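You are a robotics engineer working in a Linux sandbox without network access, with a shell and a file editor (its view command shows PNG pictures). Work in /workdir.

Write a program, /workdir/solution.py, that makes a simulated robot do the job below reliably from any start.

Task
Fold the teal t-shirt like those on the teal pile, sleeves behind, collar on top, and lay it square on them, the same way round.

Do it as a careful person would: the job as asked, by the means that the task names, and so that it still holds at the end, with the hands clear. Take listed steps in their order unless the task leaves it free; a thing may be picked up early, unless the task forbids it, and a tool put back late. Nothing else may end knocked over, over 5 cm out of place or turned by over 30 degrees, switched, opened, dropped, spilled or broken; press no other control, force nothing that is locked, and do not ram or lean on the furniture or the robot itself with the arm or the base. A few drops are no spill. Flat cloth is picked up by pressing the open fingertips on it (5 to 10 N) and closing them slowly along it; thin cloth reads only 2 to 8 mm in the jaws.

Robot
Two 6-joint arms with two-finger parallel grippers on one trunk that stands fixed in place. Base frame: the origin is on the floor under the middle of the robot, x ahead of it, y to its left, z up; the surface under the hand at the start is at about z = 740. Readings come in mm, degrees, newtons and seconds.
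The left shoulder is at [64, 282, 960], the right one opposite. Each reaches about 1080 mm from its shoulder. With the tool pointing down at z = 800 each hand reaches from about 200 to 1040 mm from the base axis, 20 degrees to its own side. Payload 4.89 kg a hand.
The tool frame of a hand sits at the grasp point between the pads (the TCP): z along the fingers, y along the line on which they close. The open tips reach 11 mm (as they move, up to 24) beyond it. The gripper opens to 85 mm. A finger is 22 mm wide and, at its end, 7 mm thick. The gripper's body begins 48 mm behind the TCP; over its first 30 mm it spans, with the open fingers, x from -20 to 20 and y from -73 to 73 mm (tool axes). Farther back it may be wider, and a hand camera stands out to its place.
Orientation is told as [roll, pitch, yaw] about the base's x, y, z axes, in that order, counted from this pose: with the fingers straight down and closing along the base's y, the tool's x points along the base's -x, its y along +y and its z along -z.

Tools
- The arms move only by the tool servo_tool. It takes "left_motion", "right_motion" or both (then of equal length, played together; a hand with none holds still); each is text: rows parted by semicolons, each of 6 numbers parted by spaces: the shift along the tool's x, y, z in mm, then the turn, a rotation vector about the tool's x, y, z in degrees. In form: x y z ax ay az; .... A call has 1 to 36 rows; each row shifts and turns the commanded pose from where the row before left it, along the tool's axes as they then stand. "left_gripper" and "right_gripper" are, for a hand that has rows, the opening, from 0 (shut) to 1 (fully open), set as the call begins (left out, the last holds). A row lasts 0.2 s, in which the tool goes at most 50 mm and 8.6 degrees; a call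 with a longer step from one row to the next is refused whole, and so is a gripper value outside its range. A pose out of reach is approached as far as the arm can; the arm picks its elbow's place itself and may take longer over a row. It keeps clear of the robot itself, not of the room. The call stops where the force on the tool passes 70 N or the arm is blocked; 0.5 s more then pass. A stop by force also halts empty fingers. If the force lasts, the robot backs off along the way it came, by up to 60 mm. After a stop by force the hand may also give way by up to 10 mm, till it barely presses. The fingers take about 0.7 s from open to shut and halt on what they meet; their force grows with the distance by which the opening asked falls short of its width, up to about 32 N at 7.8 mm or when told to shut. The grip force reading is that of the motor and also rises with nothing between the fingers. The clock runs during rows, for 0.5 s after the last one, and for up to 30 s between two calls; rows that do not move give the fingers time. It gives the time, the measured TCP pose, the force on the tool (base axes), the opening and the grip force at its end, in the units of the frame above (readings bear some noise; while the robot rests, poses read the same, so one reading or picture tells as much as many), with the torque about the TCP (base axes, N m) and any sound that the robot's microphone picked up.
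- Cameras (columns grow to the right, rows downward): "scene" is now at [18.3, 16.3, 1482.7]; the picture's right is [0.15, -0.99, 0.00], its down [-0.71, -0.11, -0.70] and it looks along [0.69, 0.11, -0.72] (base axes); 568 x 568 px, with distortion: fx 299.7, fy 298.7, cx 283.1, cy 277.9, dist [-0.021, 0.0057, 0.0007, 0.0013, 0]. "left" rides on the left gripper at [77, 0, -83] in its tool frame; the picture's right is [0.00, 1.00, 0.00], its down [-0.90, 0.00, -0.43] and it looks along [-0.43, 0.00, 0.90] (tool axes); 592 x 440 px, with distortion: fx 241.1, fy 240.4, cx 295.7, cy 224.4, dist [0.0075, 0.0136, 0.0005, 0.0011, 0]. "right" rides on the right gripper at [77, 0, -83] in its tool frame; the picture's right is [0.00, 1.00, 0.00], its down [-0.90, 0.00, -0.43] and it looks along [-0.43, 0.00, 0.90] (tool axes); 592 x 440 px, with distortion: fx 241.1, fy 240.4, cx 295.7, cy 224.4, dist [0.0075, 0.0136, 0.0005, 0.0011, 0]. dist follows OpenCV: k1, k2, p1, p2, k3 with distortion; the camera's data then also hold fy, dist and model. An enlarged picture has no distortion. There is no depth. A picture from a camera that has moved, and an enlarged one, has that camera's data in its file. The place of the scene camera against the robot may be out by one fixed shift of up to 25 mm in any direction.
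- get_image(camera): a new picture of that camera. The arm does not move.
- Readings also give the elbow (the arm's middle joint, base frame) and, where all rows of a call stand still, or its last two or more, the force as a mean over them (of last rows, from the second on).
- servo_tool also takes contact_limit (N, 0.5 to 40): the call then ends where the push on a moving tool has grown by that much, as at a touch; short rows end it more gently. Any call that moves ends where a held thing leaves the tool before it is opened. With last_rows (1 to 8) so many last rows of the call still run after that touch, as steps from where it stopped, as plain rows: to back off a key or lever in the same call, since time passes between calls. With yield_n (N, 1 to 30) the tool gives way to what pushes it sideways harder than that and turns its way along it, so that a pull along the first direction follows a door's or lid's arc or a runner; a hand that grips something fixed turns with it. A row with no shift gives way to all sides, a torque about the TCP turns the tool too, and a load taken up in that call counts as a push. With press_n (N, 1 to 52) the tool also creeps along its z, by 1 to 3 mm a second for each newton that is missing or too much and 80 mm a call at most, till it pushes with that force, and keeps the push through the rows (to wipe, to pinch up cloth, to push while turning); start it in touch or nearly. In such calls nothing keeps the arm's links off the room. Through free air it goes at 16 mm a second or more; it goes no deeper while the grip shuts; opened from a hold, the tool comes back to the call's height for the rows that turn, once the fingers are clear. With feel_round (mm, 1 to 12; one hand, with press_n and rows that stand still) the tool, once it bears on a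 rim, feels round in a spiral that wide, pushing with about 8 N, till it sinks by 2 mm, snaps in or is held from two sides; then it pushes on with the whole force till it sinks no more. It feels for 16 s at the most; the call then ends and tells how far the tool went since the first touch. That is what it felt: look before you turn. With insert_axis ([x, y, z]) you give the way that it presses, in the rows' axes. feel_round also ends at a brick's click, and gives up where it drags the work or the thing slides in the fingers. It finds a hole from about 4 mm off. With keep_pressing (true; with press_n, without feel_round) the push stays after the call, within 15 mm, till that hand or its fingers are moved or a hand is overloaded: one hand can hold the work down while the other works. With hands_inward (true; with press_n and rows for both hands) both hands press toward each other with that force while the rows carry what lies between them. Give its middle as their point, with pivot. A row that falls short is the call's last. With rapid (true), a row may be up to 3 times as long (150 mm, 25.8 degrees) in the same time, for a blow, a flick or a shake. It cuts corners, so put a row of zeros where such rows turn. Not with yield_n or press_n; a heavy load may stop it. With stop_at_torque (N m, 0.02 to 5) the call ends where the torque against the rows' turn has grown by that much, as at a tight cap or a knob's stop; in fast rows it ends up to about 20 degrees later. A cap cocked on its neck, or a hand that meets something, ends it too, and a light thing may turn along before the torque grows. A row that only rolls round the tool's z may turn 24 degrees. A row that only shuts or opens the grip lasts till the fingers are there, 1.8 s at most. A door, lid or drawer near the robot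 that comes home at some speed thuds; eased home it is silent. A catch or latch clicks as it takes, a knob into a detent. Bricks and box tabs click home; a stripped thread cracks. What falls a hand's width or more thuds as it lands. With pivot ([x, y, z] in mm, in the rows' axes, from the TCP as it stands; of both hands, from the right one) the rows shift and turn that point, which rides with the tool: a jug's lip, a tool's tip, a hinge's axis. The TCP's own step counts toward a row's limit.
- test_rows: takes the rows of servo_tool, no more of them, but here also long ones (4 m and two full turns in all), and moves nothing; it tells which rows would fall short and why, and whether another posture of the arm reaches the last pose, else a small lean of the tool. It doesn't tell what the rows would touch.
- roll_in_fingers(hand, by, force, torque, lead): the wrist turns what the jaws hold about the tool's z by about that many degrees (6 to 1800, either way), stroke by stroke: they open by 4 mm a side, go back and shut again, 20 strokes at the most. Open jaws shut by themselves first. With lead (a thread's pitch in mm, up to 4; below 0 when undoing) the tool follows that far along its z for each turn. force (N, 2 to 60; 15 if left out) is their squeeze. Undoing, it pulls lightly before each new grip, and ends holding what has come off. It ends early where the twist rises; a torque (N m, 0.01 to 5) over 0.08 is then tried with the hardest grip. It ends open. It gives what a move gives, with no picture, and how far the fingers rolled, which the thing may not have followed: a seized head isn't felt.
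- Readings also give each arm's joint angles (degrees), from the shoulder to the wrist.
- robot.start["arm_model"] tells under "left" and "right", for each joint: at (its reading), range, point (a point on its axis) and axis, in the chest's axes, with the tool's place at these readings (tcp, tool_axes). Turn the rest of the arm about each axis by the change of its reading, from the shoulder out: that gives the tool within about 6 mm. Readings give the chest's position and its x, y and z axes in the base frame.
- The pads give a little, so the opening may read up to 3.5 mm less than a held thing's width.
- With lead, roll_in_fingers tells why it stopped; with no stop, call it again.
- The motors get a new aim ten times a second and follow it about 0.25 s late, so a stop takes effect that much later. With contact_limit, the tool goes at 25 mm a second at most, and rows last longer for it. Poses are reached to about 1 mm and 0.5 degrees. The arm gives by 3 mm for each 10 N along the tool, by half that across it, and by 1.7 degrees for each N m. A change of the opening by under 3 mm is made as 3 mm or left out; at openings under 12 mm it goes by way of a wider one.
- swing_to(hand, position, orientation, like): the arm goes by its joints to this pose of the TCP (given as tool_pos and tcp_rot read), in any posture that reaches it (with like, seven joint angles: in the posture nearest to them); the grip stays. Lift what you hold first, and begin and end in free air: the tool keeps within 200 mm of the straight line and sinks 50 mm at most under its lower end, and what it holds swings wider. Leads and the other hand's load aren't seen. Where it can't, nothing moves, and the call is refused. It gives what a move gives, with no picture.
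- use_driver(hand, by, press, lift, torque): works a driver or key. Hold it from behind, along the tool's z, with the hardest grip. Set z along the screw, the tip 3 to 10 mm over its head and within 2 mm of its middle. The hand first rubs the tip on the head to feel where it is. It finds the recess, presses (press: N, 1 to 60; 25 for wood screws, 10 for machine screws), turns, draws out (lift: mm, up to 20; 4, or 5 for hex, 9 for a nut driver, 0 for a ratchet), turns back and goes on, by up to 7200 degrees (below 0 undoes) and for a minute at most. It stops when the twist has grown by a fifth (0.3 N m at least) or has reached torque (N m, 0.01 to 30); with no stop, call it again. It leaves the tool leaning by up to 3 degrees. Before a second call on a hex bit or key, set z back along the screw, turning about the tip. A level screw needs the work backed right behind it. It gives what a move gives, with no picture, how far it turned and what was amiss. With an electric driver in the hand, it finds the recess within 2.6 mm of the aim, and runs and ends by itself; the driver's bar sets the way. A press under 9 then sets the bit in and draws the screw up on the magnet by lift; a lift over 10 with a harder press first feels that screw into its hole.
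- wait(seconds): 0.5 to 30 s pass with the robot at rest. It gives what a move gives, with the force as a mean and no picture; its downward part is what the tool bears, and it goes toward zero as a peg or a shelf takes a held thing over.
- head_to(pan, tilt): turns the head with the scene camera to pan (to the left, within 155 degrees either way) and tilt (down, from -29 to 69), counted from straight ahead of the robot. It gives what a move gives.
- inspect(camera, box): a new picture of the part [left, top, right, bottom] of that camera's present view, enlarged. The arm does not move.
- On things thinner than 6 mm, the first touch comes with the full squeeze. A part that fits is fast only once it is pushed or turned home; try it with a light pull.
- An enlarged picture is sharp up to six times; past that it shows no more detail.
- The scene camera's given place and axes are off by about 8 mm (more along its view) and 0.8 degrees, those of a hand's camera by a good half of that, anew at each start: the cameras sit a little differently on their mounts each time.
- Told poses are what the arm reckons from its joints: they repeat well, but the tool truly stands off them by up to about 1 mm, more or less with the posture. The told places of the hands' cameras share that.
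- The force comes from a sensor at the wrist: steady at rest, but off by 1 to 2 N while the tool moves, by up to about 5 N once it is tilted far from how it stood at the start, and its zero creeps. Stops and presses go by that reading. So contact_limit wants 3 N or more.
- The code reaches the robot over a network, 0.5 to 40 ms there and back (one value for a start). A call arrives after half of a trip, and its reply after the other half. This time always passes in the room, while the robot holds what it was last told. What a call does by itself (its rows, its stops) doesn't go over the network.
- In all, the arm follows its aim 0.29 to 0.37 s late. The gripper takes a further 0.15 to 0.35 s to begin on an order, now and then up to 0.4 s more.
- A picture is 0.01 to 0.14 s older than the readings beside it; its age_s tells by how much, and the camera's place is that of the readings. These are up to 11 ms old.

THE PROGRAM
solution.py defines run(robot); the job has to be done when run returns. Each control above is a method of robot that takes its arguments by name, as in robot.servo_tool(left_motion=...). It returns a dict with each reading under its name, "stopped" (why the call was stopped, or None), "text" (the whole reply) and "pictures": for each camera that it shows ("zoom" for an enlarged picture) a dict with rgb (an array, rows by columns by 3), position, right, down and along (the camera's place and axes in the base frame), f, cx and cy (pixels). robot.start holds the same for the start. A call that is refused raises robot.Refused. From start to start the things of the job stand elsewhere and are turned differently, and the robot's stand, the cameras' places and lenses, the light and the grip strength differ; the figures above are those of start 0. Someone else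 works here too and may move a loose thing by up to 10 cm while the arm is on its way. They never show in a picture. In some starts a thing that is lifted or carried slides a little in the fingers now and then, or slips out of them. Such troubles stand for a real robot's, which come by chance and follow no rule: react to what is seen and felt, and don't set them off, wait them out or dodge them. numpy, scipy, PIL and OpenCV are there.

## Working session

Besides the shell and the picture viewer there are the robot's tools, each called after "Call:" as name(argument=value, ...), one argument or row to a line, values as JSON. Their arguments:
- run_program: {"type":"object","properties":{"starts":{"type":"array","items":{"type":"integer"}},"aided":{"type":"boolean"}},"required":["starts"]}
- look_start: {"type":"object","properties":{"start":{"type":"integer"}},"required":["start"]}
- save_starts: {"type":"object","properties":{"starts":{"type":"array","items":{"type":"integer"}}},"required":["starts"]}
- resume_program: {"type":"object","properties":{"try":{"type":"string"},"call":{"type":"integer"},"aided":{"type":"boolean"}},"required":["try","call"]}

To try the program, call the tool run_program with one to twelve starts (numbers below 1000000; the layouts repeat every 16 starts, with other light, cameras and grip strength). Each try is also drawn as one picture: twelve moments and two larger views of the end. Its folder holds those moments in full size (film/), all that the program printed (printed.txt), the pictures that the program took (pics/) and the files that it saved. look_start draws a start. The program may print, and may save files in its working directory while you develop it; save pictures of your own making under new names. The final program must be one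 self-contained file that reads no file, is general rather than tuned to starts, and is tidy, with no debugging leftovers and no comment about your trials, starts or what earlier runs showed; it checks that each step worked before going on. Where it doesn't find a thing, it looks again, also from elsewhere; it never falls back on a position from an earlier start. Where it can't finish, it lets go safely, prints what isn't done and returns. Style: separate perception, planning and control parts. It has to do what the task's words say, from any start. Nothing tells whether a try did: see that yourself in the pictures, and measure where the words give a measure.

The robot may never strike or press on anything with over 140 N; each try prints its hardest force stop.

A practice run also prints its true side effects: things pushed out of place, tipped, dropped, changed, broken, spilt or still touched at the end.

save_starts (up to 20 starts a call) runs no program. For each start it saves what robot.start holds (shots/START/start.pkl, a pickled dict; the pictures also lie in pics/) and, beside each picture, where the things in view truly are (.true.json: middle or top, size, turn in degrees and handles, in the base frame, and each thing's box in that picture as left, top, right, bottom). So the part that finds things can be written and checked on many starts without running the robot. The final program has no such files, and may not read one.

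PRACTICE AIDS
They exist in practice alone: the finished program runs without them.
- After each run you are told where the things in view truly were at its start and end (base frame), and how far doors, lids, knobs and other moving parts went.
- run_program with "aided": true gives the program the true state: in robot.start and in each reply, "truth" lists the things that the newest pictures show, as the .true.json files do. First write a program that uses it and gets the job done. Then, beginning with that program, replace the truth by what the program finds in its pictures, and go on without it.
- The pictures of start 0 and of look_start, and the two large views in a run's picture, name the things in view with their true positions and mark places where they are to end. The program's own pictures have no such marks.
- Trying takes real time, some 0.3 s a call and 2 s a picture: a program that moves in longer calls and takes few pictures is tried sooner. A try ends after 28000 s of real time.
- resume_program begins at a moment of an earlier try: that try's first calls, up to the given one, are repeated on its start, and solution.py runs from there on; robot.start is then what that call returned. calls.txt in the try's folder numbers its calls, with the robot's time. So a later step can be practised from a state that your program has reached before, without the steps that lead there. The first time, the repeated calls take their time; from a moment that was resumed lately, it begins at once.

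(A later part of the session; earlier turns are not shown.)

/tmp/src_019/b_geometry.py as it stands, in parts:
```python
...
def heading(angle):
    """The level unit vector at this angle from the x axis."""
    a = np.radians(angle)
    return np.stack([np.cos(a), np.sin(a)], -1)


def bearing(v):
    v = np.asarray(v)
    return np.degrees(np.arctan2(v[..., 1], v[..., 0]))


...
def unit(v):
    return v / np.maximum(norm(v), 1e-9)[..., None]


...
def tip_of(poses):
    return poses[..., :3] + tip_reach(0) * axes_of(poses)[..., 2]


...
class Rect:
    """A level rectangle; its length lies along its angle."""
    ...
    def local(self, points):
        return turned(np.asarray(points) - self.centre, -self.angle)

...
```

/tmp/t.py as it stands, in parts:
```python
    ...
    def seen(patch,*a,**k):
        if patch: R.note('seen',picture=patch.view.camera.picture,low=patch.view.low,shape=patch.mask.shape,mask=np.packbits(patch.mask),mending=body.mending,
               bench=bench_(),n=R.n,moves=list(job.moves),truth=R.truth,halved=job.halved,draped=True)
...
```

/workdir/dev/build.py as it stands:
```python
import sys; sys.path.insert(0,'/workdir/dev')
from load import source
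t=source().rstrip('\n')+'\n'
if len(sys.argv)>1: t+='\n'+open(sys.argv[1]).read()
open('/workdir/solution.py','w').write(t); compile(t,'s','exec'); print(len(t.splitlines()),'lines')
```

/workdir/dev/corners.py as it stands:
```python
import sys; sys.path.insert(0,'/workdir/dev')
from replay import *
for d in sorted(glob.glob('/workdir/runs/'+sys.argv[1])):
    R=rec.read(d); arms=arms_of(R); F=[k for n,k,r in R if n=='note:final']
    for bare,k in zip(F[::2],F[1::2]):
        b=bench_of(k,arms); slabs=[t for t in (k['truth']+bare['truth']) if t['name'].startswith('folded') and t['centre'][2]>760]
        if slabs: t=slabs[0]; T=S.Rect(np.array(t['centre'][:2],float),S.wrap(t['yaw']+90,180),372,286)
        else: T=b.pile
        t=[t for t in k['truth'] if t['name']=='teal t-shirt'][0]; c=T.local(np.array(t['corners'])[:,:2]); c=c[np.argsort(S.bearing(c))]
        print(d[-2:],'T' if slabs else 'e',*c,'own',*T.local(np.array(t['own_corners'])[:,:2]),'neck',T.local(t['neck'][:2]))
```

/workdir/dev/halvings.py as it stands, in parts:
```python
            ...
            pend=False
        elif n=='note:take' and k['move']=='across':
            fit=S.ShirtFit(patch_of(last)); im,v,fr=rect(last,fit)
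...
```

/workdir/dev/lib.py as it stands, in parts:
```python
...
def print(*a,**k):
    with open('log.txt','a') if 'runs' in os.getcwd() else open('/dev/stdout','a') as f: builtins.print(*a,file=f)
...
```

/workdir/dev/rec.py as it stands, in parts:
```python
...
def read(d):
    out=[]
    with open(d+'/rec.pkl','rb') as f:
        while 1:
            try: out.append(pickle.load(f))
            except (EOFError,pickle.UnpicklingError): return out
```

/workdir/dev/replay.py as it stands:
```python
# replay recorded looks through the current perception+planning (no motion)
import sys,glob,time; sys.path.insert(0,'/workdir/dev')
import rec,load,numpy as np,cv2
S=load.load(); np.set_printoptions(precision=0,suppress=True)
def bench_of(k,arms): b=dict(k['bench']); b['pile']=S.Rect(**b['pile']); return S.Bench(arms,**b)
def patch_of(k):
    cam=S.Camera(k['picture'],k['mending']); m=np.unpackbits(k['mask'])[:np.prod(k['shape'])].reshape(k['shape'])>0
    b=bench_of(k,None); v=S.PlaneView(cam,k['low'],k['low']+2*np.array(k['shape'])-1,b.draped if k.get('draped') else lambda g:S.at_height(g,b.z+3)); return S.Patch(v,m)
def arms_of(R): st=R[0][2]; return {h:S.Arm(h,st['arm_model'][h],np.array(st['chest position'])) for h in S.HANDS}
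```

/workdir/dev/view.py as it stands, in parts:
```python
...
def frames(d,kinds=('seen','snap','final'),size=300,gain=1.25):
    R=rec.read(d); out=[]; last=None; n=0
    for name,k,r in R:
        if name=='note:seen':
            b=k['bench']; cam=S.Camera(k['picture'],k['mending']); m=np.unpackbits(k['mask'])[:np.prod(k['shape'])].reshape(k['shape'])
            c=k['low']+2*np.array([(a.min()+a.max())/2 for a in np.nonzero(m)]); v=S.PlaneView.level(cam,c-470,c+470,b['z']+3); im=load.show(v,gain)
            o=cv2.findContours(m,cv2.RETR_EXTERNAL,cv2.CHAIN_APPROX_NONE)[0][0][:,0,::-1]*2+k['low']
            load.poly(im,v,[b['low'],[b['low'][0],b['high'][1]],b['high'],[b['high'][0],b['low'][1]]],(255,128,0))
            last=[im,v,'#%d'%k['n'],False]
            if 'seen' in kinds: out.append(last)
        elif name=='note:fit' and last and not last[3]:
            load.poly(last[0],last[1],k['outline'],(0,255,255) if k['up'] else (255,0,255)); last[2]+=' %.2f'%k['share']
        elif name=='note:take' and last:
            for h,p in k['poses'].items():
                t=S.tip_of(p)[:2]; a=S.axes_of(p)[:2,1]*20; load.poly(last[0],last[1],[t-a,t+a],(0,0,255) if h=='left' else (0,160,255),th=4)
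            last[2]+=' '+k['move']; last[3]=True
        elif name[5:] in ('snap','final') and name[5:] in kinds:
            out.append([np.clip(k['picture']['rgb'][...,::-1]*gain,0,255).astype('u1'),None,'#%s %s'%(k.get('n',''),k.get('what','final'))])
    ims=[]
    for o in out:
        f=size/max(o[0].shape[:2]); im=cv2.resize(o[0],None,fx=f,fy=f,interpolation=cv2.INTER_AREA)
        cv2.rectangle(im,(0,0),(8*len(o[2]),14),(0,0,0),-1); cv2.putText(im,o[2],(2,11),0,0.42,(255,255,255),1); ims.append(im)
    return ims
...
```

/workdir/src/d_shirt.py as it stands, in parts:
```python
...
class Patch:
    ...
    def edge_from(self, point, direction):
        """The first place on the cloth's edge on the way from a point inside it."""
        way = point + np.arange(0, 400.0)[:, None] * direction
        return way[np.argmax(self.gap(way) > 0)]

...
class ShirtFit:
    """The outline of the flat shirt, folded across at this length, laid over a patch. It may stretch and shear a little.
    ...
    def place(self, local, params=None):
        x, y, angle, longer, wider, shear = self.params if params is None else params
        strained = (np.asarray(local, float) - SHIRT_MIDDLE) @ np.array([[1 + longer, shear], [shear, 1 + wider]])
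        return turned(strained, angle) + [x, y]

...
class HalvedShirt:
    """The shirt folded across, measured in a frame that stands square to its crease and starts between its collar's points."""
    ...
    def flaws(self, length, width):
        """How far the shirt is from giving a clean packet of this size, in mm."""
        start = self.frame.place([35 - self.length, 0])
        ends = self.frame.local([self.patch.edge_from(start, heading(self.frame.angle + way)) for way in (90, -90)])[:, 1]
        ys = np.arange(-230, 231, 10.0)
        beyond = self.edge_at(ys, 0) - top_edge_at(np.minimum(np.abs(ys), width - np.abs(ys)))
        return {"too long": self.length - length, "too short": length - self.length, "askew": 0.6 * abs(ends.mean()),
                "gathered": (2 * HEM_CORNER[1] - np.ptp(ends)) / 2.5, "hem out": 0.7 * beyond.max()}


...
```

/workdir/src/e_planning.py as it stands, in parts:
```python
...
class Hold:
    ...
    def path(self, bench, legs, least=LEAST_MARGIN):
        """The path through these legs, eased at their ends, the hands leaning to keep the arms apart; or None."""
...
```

```bash
cd /workdir; export OMP_NUM_THREADS=1; (timeout 550 python3 dev/trymock.py 0 0 2 9 5 2>&1 | cut -c1-700 > /tmp/m1.txt) & (timeout 550 python3 dev/trymock.py heap 1 10 13 2>&1 | cut -c1-700 > /tmp/m2.txt); wait; cat /tmp/m1.txt /tmp/m2.txt
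```

```text
Not done: the shirt on the pile is over the edge.
Not done: the shirt on the pile is too large.
Not done: the shirt on the pile is sticking out.
Not done: the shirt on the pile is off the middle.
0 280 ['shoulder and shoulder', 'across', 'push', 'stack'] clock 152 real 39 x -280..188 y -139..177 neck [181.  53.] pile moved 1 [] 0 
     u41 [-6. -1.]; u41 [-6. -1.]; edge shoulder and shoulder; lay [915.  40.  90.]; u41 [-6.  0.]; u41 [-6.  0.]; u14 [-2.  0.]; halve [499. 232.  40.]; flaws [-5.  5.  1. -2.  2.]; stack True -1 right [-33.  94.]; push ('right', array([-33.,  94.])); flaws [-4.  4.  0. -2.  1.]; stack True -1 right [0. 0.]; final [49. 35. 30. 42.]; push ('right', array([ 32., -93.]))
Not done: the shirt isn't folded and on the pile.
2 435 ['shoulder and shoulder', 'shoulder and shoulder', 'apex', 'hem and shoulder', 'one corner', 'ends', 'shoulder and shoulder', 'shoulder and shoulder', 'shoulder and shoulder', 'one corner'] clock 256 real 67 x -266..141 y 282..946 neck [-143.  924.] pile moved 0 [] 0 
     u41 [-6. -1.]; u40 [-6. -1.]; edge shoulder and shoulder; lay [1005.   40.  100.]; u41 [-6. -2.]; uinf [-6. -1.]; u15 [-0. -1.]; edge shoulder and shoulder; lay [973.   8.  90.]; u43 [-6. -8.]; uinf [-6. -7.]; u33 [-0. -9.]; lay [973.  72.  80.]; u41 [-6. -9.]; uinf [-5. -6.]; edge hem and shoulder; lay [461. -24.  90.]; u43 [-6. -9.]; uinf [-6. -9.]; lay [493. 360.  90.]; lay [973.  72.  90.]; edge shoulder and shoulder (1.2s); lay [973.  40. 110.]; u59 [-6. -9.]; uinf [ 2. -9.]; u68 [-1. -9.]; edge shoulder and shoulder; lay [1005.   40.  100.]; u41 [-6. -9.]; uinf [-6. -9.]; u34 [-0. -9.]; edge shoulder and shoulder; lay [ 877. -120.   40.]; u69 [-1. -9.]; u64 [-2. -9.]; u72 [-0. -9.
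Not done: the shirt on the pile is sticking out.
Not done: the shirt on the pile is off the middle.
9 195 ['shoulder and shoulder', 'shoulder and shoulder', 'hem and shoulder', 'hem and shoulder', 'across', 'stack'] clock 214 real 53 x -197..193 y -155..167 neck [172.  57.] pile moved 1 [] 0 
     push ('left', array([   0., -145.])); u41 [-6. -1.]; u41 [-6. -1.]; edge shoulder and shoulder; lay [799. 170.  80.] (1.4s); u30 [-4. -0.]; u41 [-6.  1.]; u20 [-1. -0.]; edge shoulder and shoulder; lay [863. 202. 100.]; u91 [-3. -9.]; u92 [-3. -9.]; u97 [-0. -9.]; edge hem and shoulder (1.7s); lay [351. 234.  90.]; u65 [-1. -9.]; u64 [-2. -9.]; edge hem and shoulder (2.7s); lay [831. 266.  90.]; u17 [-0. -0.]; u16 [-0.  0.]; halve [383. 266.  90.]; flaws [-2.  2.  5.  1.  2.]; stack True -1 right [0. 0.]; final [ 8.  8. 22. 47.]; push ('right', array([  0., 146.]))
Not done: the shirt on the pile is off the middle.
5 490 ['shoulder and shoulder', 'across', 'push', 'stack'] clock 124 real 27 x -181..194 y -127..315 neck [ 46. 220.] pile moved 2 [] 0 
     u41 [-6. -1.]; u41 [-6. -1.]; edge shoulder and shoulder; lay [1063.    8.   90.]; u41 [-6. -1.]; uinf [-6.  0.]; u8 [-1.  0.]; halve [775. 424. -10.]; flaws [-8.  8.  4. -2.  1.]; stack True 1 right [-145.  240.]; push ('right', array([-145.,  240.])); flaws [-6.  6.  4. -2.  3.]; stack True 1 right [0. 0.]; final [  4. -12.   8.  25.]; push ('right', array([ 145., -239.]))
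Not done: the shirt on the pile is off the middle.
1 245 ['one corner', 'ends', 'shoulder and shoulder', 'across', 'stack'] clock 176 real 32 x -156..188 y -132..148 neck [129.  27.] pile moved 0 [] 0 
     lay [433. 488.  90.]; lay [337. 168.  80.]; u133 [-6. -8.]; uinf [-5. -8.]; edge shoulder and shoulder; lay [ 817. -152.   40.]; u16 [ 1. -1.]; u9 [ 0. -0.]; u19 [ 1. -1.]; halve [401. 232.  80.]; flaws [-34.  34.   4.   1.  20.]; stack True -1 right [0. 0.]; final [ -1. -17.   8.  32.]
Not done: the shirt on the pile is off the middle.
10 200 ['one corner', 'trouble', 'one corner', 'trouble', 'one corner', 'ends', 'apex', 'apex', 'across', 'stack'] clock 236 real 49 x -166..203 y -122..155 neck [191. -29.] pile moved 0 [] 0 
     push ('left', array([  -0., -193.])); TROUBLE ['one corner'] the fingers caught no cloth; TROUBLE ['one corner'] the fingers caught no cloth; lay [293.  10.  90.]; lay [805. 234. 100.]; lay [837. 330.  90.]; uinf [-6. -2.]; uinf [ 1. -1.]; edge None; lay [869. 202.  90.]; u41 [-6. -0.]; u11 [0. 0.]; halve [453. 234. 100.]; flaws [-22.  22.   4.   0.  11.]; stack True 1 left [0. 0.]; final [ 9. -6. 10. 36.]; push ('right', array([ -0., 193.]))
Not done: the shirt on the pile is over the edge.
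Not done: the shirt on the pile is sticking out.
Not done: the shirt on the pile is off the middle.
13 450 ['one corner', 'ends', 'apex', 'hem and hem', 'hem and hem', 'across', 'push', 'stack'] clock 234 real 69 x -186..208 y -163..135 neck [180. -20.] pile moved 2 [] 0 
     lay [541. 392.  90.]; lay [893.   8.  80.]; lay [989.   8.  90.]; u39 [-6. -9.]; u34 [-3. -9.]; edge hem and hem; lay [1085.    8.   90.]; u41 [-6. -0.]; u25 [-4. -0.]; edge hem and hem; lay [1085.    8.   90.]; u41 [-6. -1.]; u7 [ 1. -0.]; halve [797. 200. 140.]; flaws [-6.  6.  0. -0.  0.]; stack True 1 right [-53. 214.]; push ('right', array([-53., 214.])); flaws [-2.  2.  1. -1.  1.]; stack True 1 right [0. 0.]; final [24.  9. 36. 29.]; push ('right', array([  53., -212.]))
```

```bash
cd /workdir; echo "LIMIT=5400; SNAPS=('down',)" > /tmp/v.py; cat dev/trail.py /tmp/v.py > /tmp/t.py; python3 dev/build.py /tmp/t.py; cat dev/mockflat.py | head -20; mkdir -p /tmp/mk && cd /tmp/mk && OMP_NUM_THREADS=1 timeout 300 python3 /workdir/dev/mockflat.py 0 6 2>&1 | tail -5 | cut -c1-300; rm -rf /tmp/src_020; cp -r /workdir/src /tmp/src_020
```

```text
1974 lines
import sys,os; sys.path.insert(0,'/workdir/dev')
import load,mock,numpy as np
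S=load.load(open('/workdir/solution.py').read()); no=int(sys.argv[1]); d=f'/tmp/m_start{no}'; os.system(f'rm -rf {d}; mkdir {d}'); os.chdir(d)
near,left,pl=mock.LAY[no%16]; S.REDO=(0,); S.FOLD_TOLERANCE=60; S.STACK_TOLERANCE=60; S.MOST_STEPS=int(sys.argv[2])
M=mock.Mock(S,no,np.array([near+380,min(left-380,pl+480),0.])); S.run(M); print(M.result(),M.warn[:3]); os.system("grep -v '^#' log.txt | grep -v '^PILE' | cut -c1-170")
WAYS [(-1, 'r', 2526, [0, 0]), (1, 'r', 4302, [13, 69]), (1, 'l', 5211, [-56, 83]), (-1, 'l', 5283, [-56, 83])]
MOVE stack
FINAL {'over the edge': np.float64(-1.0), 'too large': np.float64(-16.0), 'sticking out': np.float64(7.0), 'off the middle': np.float64(28.0)}
MOVES ['across', 'push', 'stack']
x -166..186 y -135..146 neck [137.  12.] pile moved 2 []
```

Call:
run_program(
  starts=[71,75,76,77,78,79,81,82,85,88,89,90],
  aided=true,
)

```text
start 71: the program ran to its end; ended at 312 s after 195 calls; force stops 0; side effects: none; picture: runs/020_start71/film.png
truly, at the start (base frame, mm): teal t-shirt middle [690.0, 13.0, 781.0], its own corners (two of the hem, then the upper outer ends) [[550.0, 43.0, 742.0], [688.0, 31.0, 741.0], [612.0, -72.0, 743.0], [613.0, 84.0, 741.0]], the middle of its top edge [830.0, 18.0, 749.0], 13% lying open
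truly, at the end (base frame, mm): teal t-shirt middle [692.0, -482.0, 791.0], its own corners (two of the hem, then the upper outer ends) [[803.0, -474.0, 785.0], [810.0, -586.0, 789.0], [750.0, -454.0, 792.0], [764.0, -513.0, 780.0]], the middle of its top edge [885.0, -494.0, 781.0], 30% lying open

start 75: the program ran to its end; ended at 357 s after 218 calls; force stops 0; side effects: staff pile was pushed out of place; staff shirt is still touched; picture: runs/020_start75/film.png
truly, at the start (base frame, mm): teal t-shirt middle [700.0, -1.0, 781.0], its own corners (two of the hem, then the upper outer ends) [[560.0, 29.0, 742.0], [698.0, 18.0, 741.0], [622.0, -86.0, 743.0], [623.0, 71.0, 741.0]], the middle of its top edge [841.0, 4.0, 749.0], 13% lying open; folded teal t-shirt middle [653.0, -544.0, 769.0], turned -78.0 degrees; folded teal t-shirt middle [654.0, -534.0, 749.0], turned -81.0 degrees
truly, at the end (base frame, mm): teal t-shirt middle [683.0, 202.0, 1110.0], its own corners (two of the hem, then the upper outer ends) [[638.0, 61.0, 1401.0], [643.0, 332.0, 1402.0], [755.0, 362.0, 898.0], [632.0, 87.0, 908.0]], the middle of its top edge [700.0, 160.0, 836.0], 11% lying open

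start 76: the program ran to its end; ended at 322 s after 199 calls; force stops 0; side effects: none; picture: runs/020_start76/film.png
truly, at the start (base frame, mm): teal t-shirt middle [610.0, -29.0, 781.0], its own corners (two of the hem, then the upper outer ends) [[473.0, 13.0, 742.0], [609.0, -10.0, 741.0], [525.0, -107.0, 743.0], [539.0, 49.0, 741.0]], the middle of its top edge [750.0, -36.0, 749.0], 13% lying open; folded teal t-shirt middle [576.0, -541.0, 769.0], turned -106.0 degrees; folded teal t-shirt middle [580.0, -532.0, 749.0], turned -108.0 degrees
truly, at the end (base frame, mm): teal t-shirt middle [566.0, -528.0, 789.0], its own corners (two of the hem, then the upper outer ends) [[681.0, -560.0, 781.0], [661.0, -688.0, 790.0], [603.0, -524.0, 791.0], [624.0, -576.0, 780.0]], the middle of its top edge [738.0, -589.0, 781.0], 31% lying open

start 77: the program ran to its end; ended at 333 s after 190 calls; force stops 0; side effects: staff shirt is still touched; picture: runs/020_start77/film.png
truly, at the start (base frame, mm): teal t-shirt middle [773.0, -189.0, 781.0], its own corners (two of the hem, then the upper outer ends) [[632.0, -164.0, 742.0], [771.0, -170.0, 741.0], [698.0, -277.0, 743.0], [694.0, -120.0, 741.0]], the middle of its top edge [913.0, -179.0, 749.0], 13% lying open; folded teal t-shirt middle [689.0, -567.0, 769.0], turned -91.0 degrees; folded teal t-shirt middle [694.0, -565.0, 749.0], turned -93.0 degrees
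truly, at the end (base frame, mm): teal t-shirt middle [732.0, -30.0, 747.0], its own corners (two of the hem, then the upper outer ends) [[475.0, -350.0, 741.0], [901.0, -363.0, 742.0], [1095.0, 34.0, 751.0], [460.0, 225.0, 741.0]], the middle of its top edge [814.0, 183.0, 749.0], 84% lying open; folded teal t-shirt middle [694.0, -565.0, 749.0], turned -93.0 degrees; folded teal t-shirt middle [689.0, -567.0, 769.0], turned -91.0 degrees

start 78: the program ran to its end; ended at 327 s after 202 calls; force stops 0; side effects: staff shirt is still touched; picture: runs/020_start78/film.png
truly, at the start (base frame, mm): teal t-shirt middle [541.0, 169.0, 781.0], its own corners (two of the hem, then the upper outer ends) [[415.0, 236.0, 742.0], [544.0, 187.0, 741.0], [443.0, 108.0, 743.0], [486.0, 259.0, 741.0]], the middle of its top edge [678.0, 136.0, 749.0], 13% lying open; folded teal t-shirt middle [470.0, -336.0, 769.0], turned -84.0 degrees
truly, at the end (base frame, mm): teal t-shirt middle [690.0, 199.0, 1097.0], its own corners (two of the hem, then the upper outer ends) [[675.0, 2.0, 1451.0], [682.0, 399.0, 1443.0], [771.0, 373.0, 903.0], [665.0, -56.0, 898.0]], the middle of its top edge [712.0, 199.0, 799.0], 13% lying open

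start 79: the program ran to its end; ended at 372 s after 217 calls; force stops 0; side effects: staff pile was pushed out of place; staff shirt is still touched; picture: runs/020_start79/film.png
truly, at the start (base frame, mm): teal t-shirt middle [618.0, 24.0, 781.0], its own corners (two of the hem, then the upper outer ends) [[484.0, 74.0, 742.0], [619.0, 43.0, 741.0], [529.0, -49.0, 743.0], [552.0, 106.0, 741.0]], the middle of its top edge [758.0, 9.0, 749.0], 13% lying open; folded teal t-shirt middle [617.0, -415.0, 769.0], turned -69.0 degrees; folded teal t-shirt middle [616.0, -414.0, 749.0], turned -72.0 degrees
truly, at the end (base frame, mm): teal t-shirt middle [557.0, -268.0, 821.0], its own corners (two of the hem, then the upper outer ends) [[686.0, -237.0, 796.0], [685.0, -285.0, 853.0], [617.0, -256.0, 796.0], [595.0, -293.0, 780.0]], the middle of its top edge [728.0, -189.0, 799.0], 22% lying open; folded teal t-shirt middle [587.0, -318.0, 769.0], turned -70.0 degrees; folded teal t-shirt middle [586.0, -325.0, 749.0], turned -71.0 degrees

start 81: the program ran to its end; ended at 348 s after 200 calls; force stops 0; side effects: none; picture: runs/020_start81/film.png
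truly, at the start (base frame, mm): teal t-shirt middle [447.0, 52.0, 781.0], its own corners (two of the hem, then the upper outer ends) [[306.0, 73.0, 742.0], [444.0, 70.0, 741.0], [375.0, -38.0, 743.0], [366.0, 119.0, 741.0]], the middle of its top edge [587.0, 66.0, 749.0], 13% lying open; folded teal t-shirt middle [575.0, -436.0, 769.0], turned -100.0 degrees; folded teal t-shirt middle [579.0, -433.0, 749.0], turned -102.0 degrees
truly, at the end (base frame, mm): teal t-shirt middle [560.0, -426.0, 791.0], its own corners (two of the hem, then the upper outer ends) [[667.0, -423.0, 793.0], [671.0, -513.0, 784.0], [628.0, -394.0, 797.0], [629.0, -434.0, 780.0]], the middle of its top edge [743.0, -465.0, 781.0], 31% lying open; folded teal t-shirt middle [575.0, -436.0, 769.0], turned -100.0 degrees; folded teal t-shirt middle [579.0, -433.0, 749.0], turned -102.0 degrees

start 82: the program ran to its end; ended at 355 s after 214 calls; force stops 0; side effects: staff pile was pushed out of place; staff shirt is still touched; picture: runs/020_start82/film.png
truly, at the start (base frame, mm): teal t-shirt middle [765.0, -89.0, 781.0], its own corners (two of the hem, then the upper outer ends) [[640.0, -20.0, 742.0], [769.0, -71.0, 741.0], [665.0, -148.0, 743.0], [712.0, 2.0, 741.0]], the middle of its top edge [901.0, -125.0, 749.0], 13% lying open; folded teal t-shirt middle [762.0, -591.0, 769.0], turned -103.0 degrees; folded teal t-shirt middle [766.0, -584.0, 749.0], turned -106.0 degrees
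truly, at the end (base frame, mm): teal t-shirt middle [691.0, -342.0, 791.0], its own corners (two of the hem, then the upper outer ends) [[819.0, -335.0, 781.0], [784.0, -428.0, 784.0], [770.0, -329.0, 794.0], [739.0, -352.0, 780.0]], the middle of its top edge [878.0, -379.0, 775.0], 30% lying open; folded teal t-shirt middle [690.0, -346.0, 769.0], turned -103.0 degrees; folded teal t-shirt middle [699.0, -349.0, 749.0], turned -104.0 degrees

start 85: the program ran to its end; ended at 335 s after 199 calls; force stops 0; side effects: none; picture: runs/020_start85/film.png
truly, at the start (base frame, mm): teal t-shirt middle [731.0, -188.0, 781.0], its own corners (two of the hem, then the upper outer ends) [[589.0, -203.0, 742.0], [724.0, -171.0, 741.0], [684.0, -293.0, 743.0], [636.0, -144.0, 741.0]], the middle of its top edge [863.0, -139.0, 749.0], 13% lying open; folded teal t-shirt middle [823.0, -525.0, 769.0], turned -89.0 degrees; folded teal t-shirt middle [829.0, -521.0, 749.0], turned -91.0 degrees
truly, at the end (base frame, mm): teal t-shirt middle [781.0, -533.0, 790.0], its own corners (two of the hem, then the upper outer ends) [[909.0, -483.0, 783.0], [867.0, -538.0, 781.0], [820.0, -522.0, 780.0], [859.0, -534.0, 794.0]], the middle of its top edge [984.0, -537.0, 781.0], 32% lying open

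start 88: the program ran to its end; ended at 253 s after 155 calls; force stops 0; side effects: none; picture: runs/020_start88/film.png
truly, at the start (base frame, mm): teal t-shirt middle [669.0, 1.0, 781.0], its own corners (two of the hem, then the upper outer ends) [[528.0, 26.0, 742.0], [667.0, 19.0, 741.0], [594.0, -87.0, 743.0], [590.0, 70.0, 741.0]], the middle of its top edge [809.0, 10.0, 749.0], 13% lying open
truly, at the end (base frame, mm): teal t-shirt middle [687.0, -558.0, 792.0], its own corners (two of the hem, then the upper outer ends) [[785.0, -600.0, 782.0], [818.0, -646.0, 784.0], [742.0, -516.0, 797.0], [762.0, -542.0, 780.0]], the middle of its top edge [879.0, -537.0, 781.0], 28% lying open

start 89: the program ran to its end; ended at 328 s after 193 calls; force stops 0; side effects: staff pile was pushed out of place; staff shirt is still touched; picture: runs/020_start89/film.png
truly, at the start (base frame, mm): teal t-shirt middle [440.0, 232.0, 781.0], its own corners (two of the hem, then the upper outer ends) [[298.0, 217.0, 742.0], [433.0, 249.0, 741.0], [393.0, 127.0, 743.0], [345.0, 276.0, 741.0]], the middle of its top edge [572.0, 280.0, 749.0], 13% lying open; folded teal t-shirt middle [480.0, -151.0, 769.0], turned -84.0 degrees; folded teal t-shirt middle [483.0, -141.0, 749.0], turned -86.0 degrees
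truly, at the end (base frame, mm): teal t-shirt middle [558.0, 316.0, 745.0], its own corners (two of the hem, then the upper outer ends) [[788.0, -22.0, 754.0], [942.0, 295.0, 743.0], [615.0, 592.0, 752.0], [272.0, 100.0, 747.0]], the middle of its top edge [310.0, 475.0, 742.0], 84% lying open

start 90: the program ran to its end; ended at 308 s after 176 calls; force stops 0; side effects: staff pile was pushed out of place; staff shirt is still touched; picture: runs/020_start90/film.png
truly, at the start (base frame, mm): teal t-shirt middle [509.0, 290.0, 781.0], its own corners (two of the hem, then the upper outer ends) [[369.0, 318.0, 742.0], [507.0, 309.0, 741.0], [433.0, 203.0, 743.0], [431.0, 361.0, 741.0]], the middle of its top edge [649.0, 297.0, 749.0], 13% lying open; folded teal t-shirt middle [428.0, -34.0, 769.0], turned -97.0 degrees; folded teal t-shirt middle [432.0, -34.0, 749.0], turned -100.0 degrees
truly, at the end (base frame, mm): teal t-shirt middle [527.0, 286.0, 751.0], its own corners (two of the hem, then the upper outer ends) [[470.0, -101.0, 748.0], [729.0, 93.0, 742.0], [580.0, 412.0, 751.0], [764.0, 317.0, 751.0]], the middle of its top edge [500.0, 584.0, 742.0], 47% lying open; folded teal t-shirt middle [427.0, -314.0, 749.0], turned -99.0 degrees; folded teal t-shirt middle [423.0, -308.0, 769.0], turned -96.0 degrees
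```

```bash
cd /workdir; for s in 71 75 76 77 78 79 81 82 85 88 89 90; do echo "== $s: $(grep -E '^(MOVE |FLAWS|FINAL|TROUBLE|NONE|TIME|Trace|REFUSED)' runs/020_start$s/log.txt | sed -e 's/np.float64//g; s/MOVE //; s/shoulder/s/g; s/ and /\&/; s/[{}():]//g; s/too long/L/; s/too short/S/; s/askew/A/; s/gathered/G/; s/hem out/H/; s/over the edge/edge/; s/too large/large/; s/sticking out/stick/; s/off the middle/mid/' | tr -d "'," | tr '\n' ';')"; done; export OMP_NUM_THREADS=1; python3 dev/corners.py '020_*'; python3 dev/finals.py '020_*'
```

```text
== 71: one corner;ends;TROUBLE the fingers caught no cloth;one corner;ends;s&s;across;FLAWS L 8 S -8 A 11 G -7 H 2;FLAWS L 7 S -7 A 11 G -7 H 2;stack;FINAL edge 14.0 large 16.0 stick 15.0 mid 15.0;
== 75: one corner;ends;s&s;across;FLAWS L 14 S -14 A 11 G -9 H 2;FLAWS L 12 S -12 A 12 G -9 H 0;stack;FINAL edge 33.0 large 35.0 stick 19.0 mid 10.0;one corner;ends;TROUBLE stopped in row 4 left hand the held thing left the tool; the commanded pose is now the measured one;ends;apex;TIME UP;
== 76: one corner;ends;apex;s&s;s&s;across;FLAWS L -7 S 7 A 14 G -7 H 3;FLAWS L -7 S 7 A 14 G -7 H 3;stack;FINAL edge 12.0 large 13.0 stick 10.0 mid 15.0;
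== 77: one corner;ends;s&s;s&s;NONE plan_edge;apex;across;FLAWS L -6 S 6 A 12 G -6 H 15;NONE plan_stack;NONE plan_stack;across;FLAWS L -18 S 18 A 13 G -8 H 22;ends;hem&cuff;TIME UP;
== 78: one corner;ends;apex;across;FLAWS L -2 S 2 A 7 G -6 H 2;stack;FINAL edge 25.0 large 20.0 stick 19.0 mid 18.0;one corner;ends;apex;hem&hem;TIME UP;
== 79: one corner;ends;TROUBLE the fingers caught no cloth;one corner;ends;s&s;s&s;hem&s;hem&hem;across;FLAWS L -6 S 6 A 2 G -6 H 11;FLAWS L -9 S 9 A 1 G -6 H 11;stack;TIME UP;
== 81: one corner;ends;apex;s&s;s&s;hem&s;across;TROUBLE the fingers caught no cloth;across;FLAWS L 3 S -3 A 6 G 5 H 4;stack;FINAL edge 10.0 large 6.0 stick 6.0 mid 18.0;
== 82: one corner;ends;s&s;across;FLAWS L -2 S 2 A 20 G -6 H 6;ends;NONE plan_edge;apex;across;FLAWS L -3 S 3 A 7 G -4 H 18;FLAWS L 0 S 0 A 7 G -4 H 17;stack;FINAL edge 17.0 large 1.0 stick 10.0 mid 29.0;one corner;TIME UP;
== 85: one corner;ends;apex;hem&hem;TROUBLE stopped in row 5 right hand the held thing left the tool; the commanded pose is now the measured one;hem&s;across;FLAWS L 13 S -13 A 6 G -2 H 13;NONE plan_stack;FLAWS L 15 S -15 A 7 G -2 H 13;NONE plan_stack;stack;FINAL edge 15.0 large 16.0 stick 10.0 mid 8.0;
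== 88: one corner;ends;s&s;across;FLAWS L 0 S 0 A 14 G -2 H 2;FLAWS L 0 S 0 A 14 G -2 H 2;stack;FINAL edge 14.0 large 10.0 stick 20.0 mid 10.0;
== 89: one corner;ends;s&s;across;FLAWS L 11 S -11 A 9 G -9 H 4;stack;FINAL edge 26.0 large 30.0 stick 16.0 mid 10.0;one corner;ends;apex;TIME UP;
== 90: one corner;ends;apex;across;FLAWS L -3 S 3 A 0 G -4 H 3;stack;FINAL edge 25.0 large 16.0 stick 42.0 mid 0.0;one corner;ends;TIME UP;
71 e [-174. -138.] [ 147. -143.] [169. 143.] [-179.  106.] own [95. 14.] [109. -97.] [41. 31.] [ 58. -27.] neck [177.  -2.]
75 T [-177. -143.] [ 161. -137.] [165. 139.] [-200.  114.] own [ 31. -18.] [ 95. -69.] [55. 38.] [49.  8.] neck [174.  11.]
76 T [-163. -145.] [ 142. -150.] [167. 147.] [-170.  142.] own [107.   5.] [ 125. -123.] [22. 17.] [ 57. -26.] neck [170.  -6.]
78 T [-178. -134.] [ 142. -128.] [152. 144.] [-189.  140.] own [51. -4.] [ 84. -57.] [33. 10.] [40. -4.] neck [166.  12.]
81 T [-176. -138.] [ 160. -144.] [155. 129.] [-184.  131.] own [88. 29.] [108. -59.] [45. 51.] [53. 11.] neck [170.   1.]
82 e [-163. -135.] [ 174. -146.] [181. 137.] [-154.  132.] own [124.  40.] [111. -59.] [74. 34.] [50.  4.] neck [191.   9.]
85 e [-168. -147.] [ 150. -151.] [160. 138.] [-174.  130.] own [114.  45.] [ 73. -11.] [26.  4.] [65. -7.] neck [188.  -7.]
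88 T [-178. -131.] [ 145. -147.] [172. 110.] [-186.  116.] own [ 74. -51.] [104. -99.] [36. 37.] [54.  9.] neck [170.   7.]
89 T [-187. -130.] [ 158. -139.] [167. 144.] [-186.  121.] own [ 42. -24.] [ 83. -53.] [41. 34.] [ 61. -19.] neck [177.  -2.]
90 T [-174. -143.] [ 158. -132.] [142. 140.] [-176.  137.] own [108.  44.] [49.  5.] [ 40. -11.] [ 33. -45.] neck [166. -13.]
start71 est [0. 0.] 0.0 359x275 bare [-184.  172. -134.  142.] [8. 6.] loaded [-204.  184. -144.  144.] [21. 19.] mid [-16.  -1.] neck [177.  -2.] 0 None
start75 est [-3. -2.] -1.0 362x275 bare [-186.  172. -140.  138.] [8. 1.] loaded [-224.  186. -148.  140.] [23.  9.] mid [-32.   3.] neck [174.  11.] 0 None
start76 est [-2. -2.] -1.0 360x275 bare [-192.  166. -142.  136.] [4. 0.] loaded [-190.  180. -156.  154.] [17. 14.] mid [-12.   3.] neck [170.  -6.] 0 None
start78 est [-5.  2.] -1.4 360x278 bare [-176.  172. -136.  138.] [13.  4.] loaded [-202.  180. -138.  150.] [16. 20.] mid [-34.   7.] neck [166.  12.] 0 None
start81 est [-2.  1.] -1.1 360x278 bare [-176.  174. -136.  136.] [14.  1.] loaded [-184.  182. -148.  152.] [34. -6.] mid [-17.   7.] neck [170.   1.] 0 None
start82 est [0. 0.] 0.0 355x275 bare [-178.  174. -132.  144.] [12.  8.] loaded [-174.  194. -140.  152.] [43.  6.] mid [1. 3.] neck [191.   9.] 0 None
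start85 est [0. 0.] 0.0 355x274 bare [-172.  182. -134.  146.] [18.  8.] loaded [-184.  200. -150.  148.] [30. 11.] mid [-13.  -8.] neck [188.  -7.] 0 None
start88 est [-2. -2.] -0.3 359x275 bare [-182.  168. -142.  132.] [ 8. -2.] loaded [-200.  178. -148.  128.] [20. -2.] mid [-21.  -5.] neck [170.   9.] 0 None
start89 est [-3.  2.] -1.8 361x277 bare [-186.  166. -132.  142.] [7. 8.] loaded [-212.  182. -138.  154.] [19. 14.] mid [-28.   5.] neck [177.  -2.] 0 None
start90 est [-2.  1.] -1.1 361x277 bare [-188.  166. -140.  136.] [4. 0.] loaded [-210.  172. -168.  144.] [ 7. -2.] mid [-28.  -8.] neck [166. -13.] 0 None
```

View /tmp/o.png

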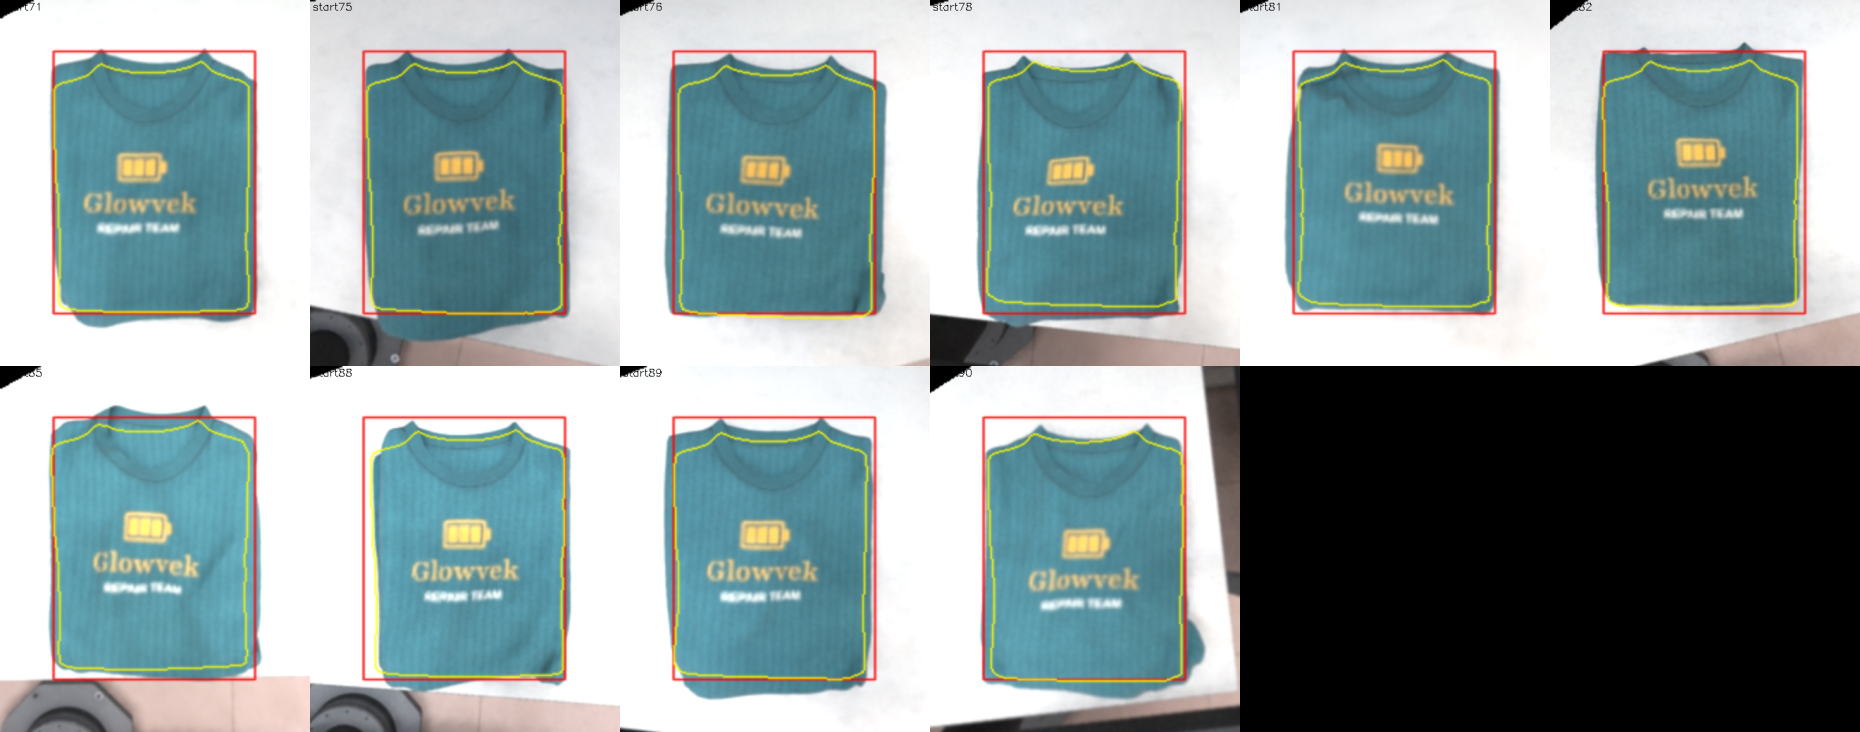

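```bash
cd /workdir; cat dev/halved.py; OMP_NUM_THREADS=1 python3 dev/halved.py '020_*' | cut -c1-200
```

```text
import sys; sys.path.insert(0,'/workdir/dev')
from replay import *
ims=[]
for d in sorted(sum((glob.glob('/workdir/runs/'+g) for g in sys.argv[1:]),[])):
    R=rec.read(d); arms=arms_of(R)
    for name,k,r in R:
        if name!='note:seen' or not k.get('halved'): continue
        b=bench_of(k,arms); p=patch_of(k); f=S.ShirtFit(p,b.pile.length+8); h=S.HalvedShirt(f)
        t=[t for t in k['truth'] or [] if t['name']=='teal t-shirt']; fl=np.array(list(h.flaws(366,276).values()))
        print(d[-2:],k['n'],'%.1f'%h.frame.angle,'len %.0f'%h.length,'neck',t and h.frame.local(t[0]['neck'][:2]),fl[2:],end=' | ')
        v=S.PlaneView(p.view.camera,(-420,-340),(60,340),lambda g:b.draped(h.frame.place(g))); im=load.show(v,1.3)
        load.poly(im,v,[[0,0],[-366,0]],(0,255,255)); load.poly(im,v,[[-366,138],[-366,-138],[0,-138],[0,138]],(0,255,255))
        cv2.putText(im,'%s#%d %s'%(d[-2:],k['n'],fl[[0,2,3,4]]),(3,18),0,.6,(0,0,255),2); ims.append(im)
cv2.imwrite('/tmp/o.png',load.tile(ims,7,260))
71 143 0.5 len 376 neck [-20.  -1.] [11. -7.  2.] | 71 154 0.4 len 377 neck [-21.  -2.] [ 9. -7.  2.] | 75 112 249.9 len 383 neck [-23.   3.] [12. -9.  2.] | 75 123 249.8 len 384 neck [-24.   3.] [11.
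```

View /tmp/o.png

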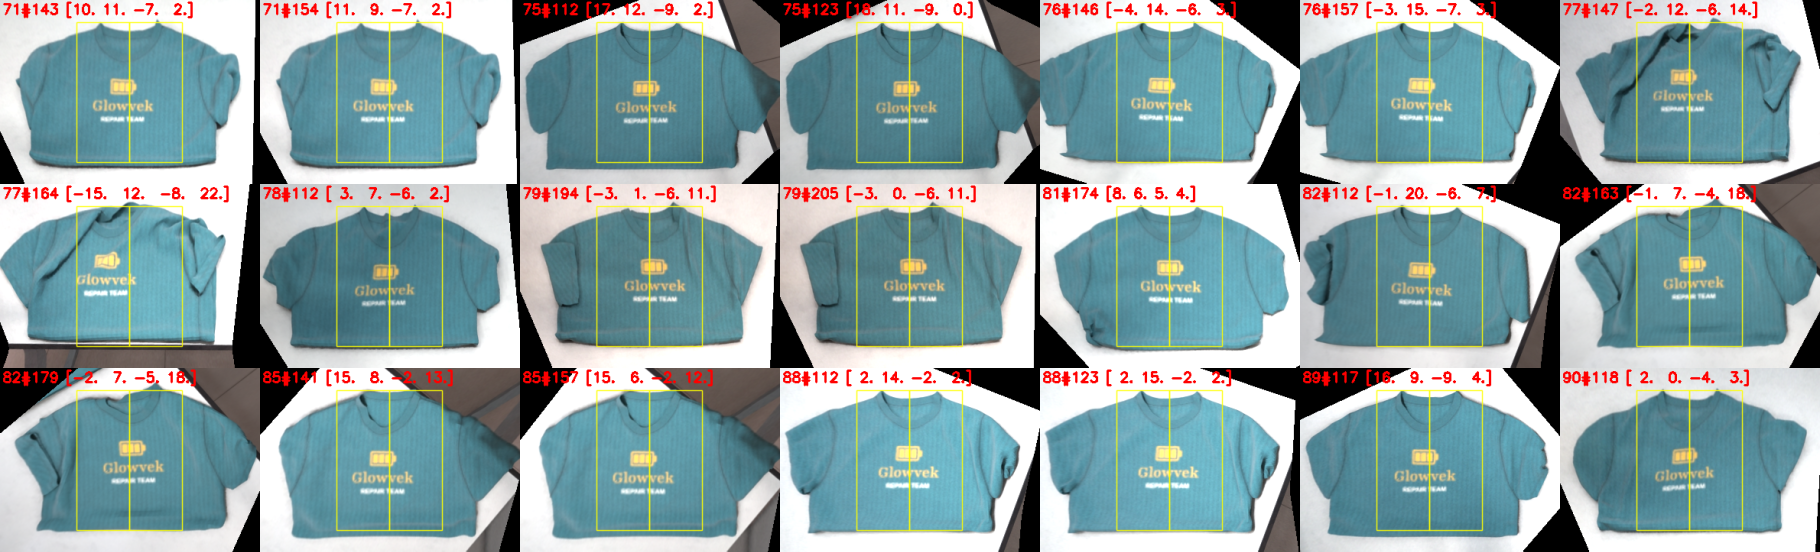

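```bash
cd /workdir; cat > dev/pinchpos.py <<'EOF'
import sys; sys.path.insert(0,'/workdir/dev')
from replay import *
np.set_printoptions(precision=0,suppress=True); ims=[]
for d in sorted(sum((glob.glob('/workdir/runs/'+g) for g in sys.argv[1:]),[])):
    R=rec.read(d); arms=arms_of(R); seen=None
    for i,(name,k,r) in enumerate(R):
        if name=='note:seen': seen=k
        if name=='note:fit': fit=k
        if name=='note:take' and k['move']=='across' and not seen['halved']:
            t=[t for t in seen['truth'] if t['name']=='teal t-shirt'][0]; hem=np.array(t['own_corners'])[:2,:2]; neck=np.array(t['neck'][:2]); ax=S.unit(neck-hem.mean(0)); F=S.Rect(neck,S.bearing(ax),0,0)
            nxt=next((kk for n,kk,_ in R[i:] if n=='note:seen'),None); s=''
            if nxt and nxt['halved']:
                b=bench_of(nxt,arms); p=patch_of(nxt); f=S.ShirtFit(p,b.pile.length+8); h=S.HalvedShirt(f)
                st=h.frame.place([35-h.length,0]); ends=h.frame.local([p.edge_from(st,S.heading(h.frame.angle+w)) for w in (90,-90)])[:,1]
                tt=[t for t in nxt['truth'] if t['name']=='teal t-shirt'][0]; hh=h.frame.local(np.array(tt['own_corners'])[:2,:2]); hh=hh[np.argsort(-hh[:,1])]
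                s='-> len %.0f skew %.0f hem %s ang %.0f'%(h.length,ends.mean(),hh.ravel(),h.frame.angle)
            tips={hd:F.local(S.tip_of(p)[:2]) for hd,p in k['poses'].items()}; order=sorted(tips,key=lambda h:-tips[h][1]); hl=F.local(hem); hl=hl[np.argsort(-hl[:,1])]
            print(d[-2:],seen['moves'][-1][:5],'ang %.0f'%F.angle,'fit',np.array(fit['params'][3:])*100,'hem',hl.ravel(),*[(h[0],tips[h],k['poses'][h][4:]) for h in order],s)
EOF
OMP_NUM_THREADS=1 python3 dev/pinchpos.py '020_*' '019_*' | sed 's/array//g; s/[(),]//g; s/\. / /g; s/\.\]/]/g; s/  */ /g'
```

```text
60 shoul ang -4 fit [ 1 -5 -1] hem [-667 192 -636 -192] 'l' [-346 208] [0 0] 'r' [-321 -211] [0 0] -> len 361 skew 16 hem [ -69 259 -95 -185] ang 340
61 hem a ang -83 fit [ 0 -4 -2] hem [-677 228 -652 -228] 'l' [-351 174] [0 0] 'r' [-336 -222] [0 0] -> len 353 skew -9 hem [ -69 193 -92 -216] ang 350
62 hem a ang -99 fit [-1 -0 3] hem [-653 215 -664 -215] 'l' [-337 210] [22 -4] 'r' [-362 -215] [ 0 -0] -> len 363 skew -26 hem [ -92 168 -64 -261] ang -1
63 shoul ang -4 fit [ 1 -0 -2] hem [-664 233 -649 -233] 'l' [-352 217] [0 0] 'r' [-338 -206] [0 0] -> len 373 skew 9 hem [ -84 245 -74 -206] ang 20
63 hem a ang -101 fit [-1 -0 1] hem [-652 222 -656 -222] 'l' [-332 212] [ 28 -15] 'r' [-347 -211] [ 0 -0] 
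64 shoul ang -2 fit [-0 2 -1] hem [-658 237 -646 -237] 'l' [-347 214] [0 0] 'r' [-331 -218] [0 0] -> len 368 skew 6 hem [ -71 250 -85 -214] ang -1
66 troub ang -13 fit [-6 1 -2] hem [-585 216 -508 -216] 'l' [-293 214] [0 0] 'r' [-266 -216] [0 0] -> len 381 skew 18 hem [-112 249 -102 -200] ang 290
67 hem a ang 112 fit [-3 1 0] hem [-608 217 -628 -217] 'l' [-330 189] [0 0] 'r' [-330 -246] [25 19] -> len 384 skew 3 hem [-116 226 -108 -231] ang 329
68 shoul ang -2 fit [ 1 -1 -1] hem [-660 229 -647 -229] 'l' [-342 207] [-0 -0] 'r' [-328 -214] [0 0] -> len 369 skew 6 hem [ -91 258 -96 -205] ang 339
70 hem a ang -76 fit [ 1 0 -1] hem [-672 232 -663 -232] 'l' [-347 208] [12 3] 'r' [-348 -218] [0 0] -> len 368 skew -6 hem [ -78 207 -96 -236] ang 349
73 shoul ang 74 fit [-0 -3 -1] hem [-664 231 -633 -231] 'l' [-351 213] [ 0 -0] 'r' [-331 -201] [ 0 -0] -> len 370 skew 10 hem [-103 248 -111 -219] ang 11
74 hem a ang -88 fit [ 1 -1 -2] hem [-664 230 -655 -230] 'r' [-355 211] [32 1] 'l' [-339 -208] [0 0] -> len 365 skew 9 hem [ -80 224 -78 -199] ang 249
71 shoul ang -14 fit [ 1 -1 -1] hem [-657 221 -609 -221] 'l' [-346 204] [0 0] 'r' [-322 -208] [0 0] -> len 376 skew 18 hem [-127 234 -91 -183] ang 1
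75 shoul ang 175 fit [ 1 -2 -2] hem [-652 227 -628 -227] 'r' [-349 215] [0 0] 'l' [-324 -201] [-0 -0] -> len 383 skew 20 hem [-105 255 -113 -178] ang 250
76 shoul ang -5 fit [-1 -0 -3] hem [-661 217 -639 -217] 'l' [-350 208] [-0 -0] 'r' [-307 -219] [0 0] -> len 362 skew 24 hem [ -90 287 -55 -169] ang 310
77 apex ang -26 fit [-2 -3 -0] hem [-588 189 -503 -189] 'l' [-311 222] [0 0] 'r' [-277 -183] [0 0] -> len 364 skew -20 hem [ -95 180 -113 -224] ang 340
78 apex ang -10 fit [-0 0 -1] hem [-646 228 -645 -228] 'l' [-359 220] [0 0] 'r' [-341 -206] [0 0] -> len 369 skew 12 hem [ -76 246 -121 -212] ang 0
79 hem a ang -9 fit [ 1 -6 -1] hem [-645 191 -646 -191] 'l' [-330 213] [0 0] 'r' [-333 -190] [0 0] -> len 363 skew -2 hem [ -86 199 -103 -182] ang 9
81 hem a ang -85 fit [ 1 -1 -2] hem [-653 226 -660 -226] 'l' [-346 192] [12 1] 'r' [-345 -222] [0 0] 
81 troub ang -85 fit [-4 1 -2] hem [-627 230 -627 -230] 'l' [-333 195] [12 1] 'r' [-331 -216] [0 0] -> len 374 skew -9 hem [-140 188 -102 -203] ang 349
82 shoul ang -15 fit [-1 -0 -1] hem [-663 221 -581 -221] 'l' [-353 210] [0 0] 'r' [-312 -212] [0 0] -> len 365 skew 34 hem [ -81 285 -86 -172] ang 291
82 apex ang -85 fit [-1 1 -0] hem [-649 226 -630 -226] 'r' [-344 209] [30 11] 'l' [-341 -228] [0 0] -> len 365 skew -12 hem [ -73 234 -118 -195] ang 228
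85 hem a ang -92 fit [ 1 -2 -1] hem [-665 229 -669 -229] 'r' [-354 220] [32 -1] 'l' [-351 -196] [ 0 -0] -> len 381 skew 13 hem [-136 185 -109 -184] ang 220
88 shoul ang -4 fit [-2 -1 -3] hem [-580 226 -530 -226] 'l' [-287 211] [-0 -0] 'r' [-253 -207] [0 0] -> len 368 skew 24 hem [ -93 266 -92 -191] ang 290
89 shoul ang 165 fit [ 0 -1 -2] hem [-663 226 -614 -226] 'r' [-364 211] [0 0] 'l' [-335 -214] [0 0] -> len 382 skew 15 hem [-140 214 -122 -210] ang 251
90 apex ang -102 fit [ 0 -1 -1] hem [-661 224 -652 -224] 'l' [-363 219] [22 -4] 'r' [-353 -201] [ 0 -0] -> len 368 skew 0 hem [ -92 220 -91 -216] ang 10
```

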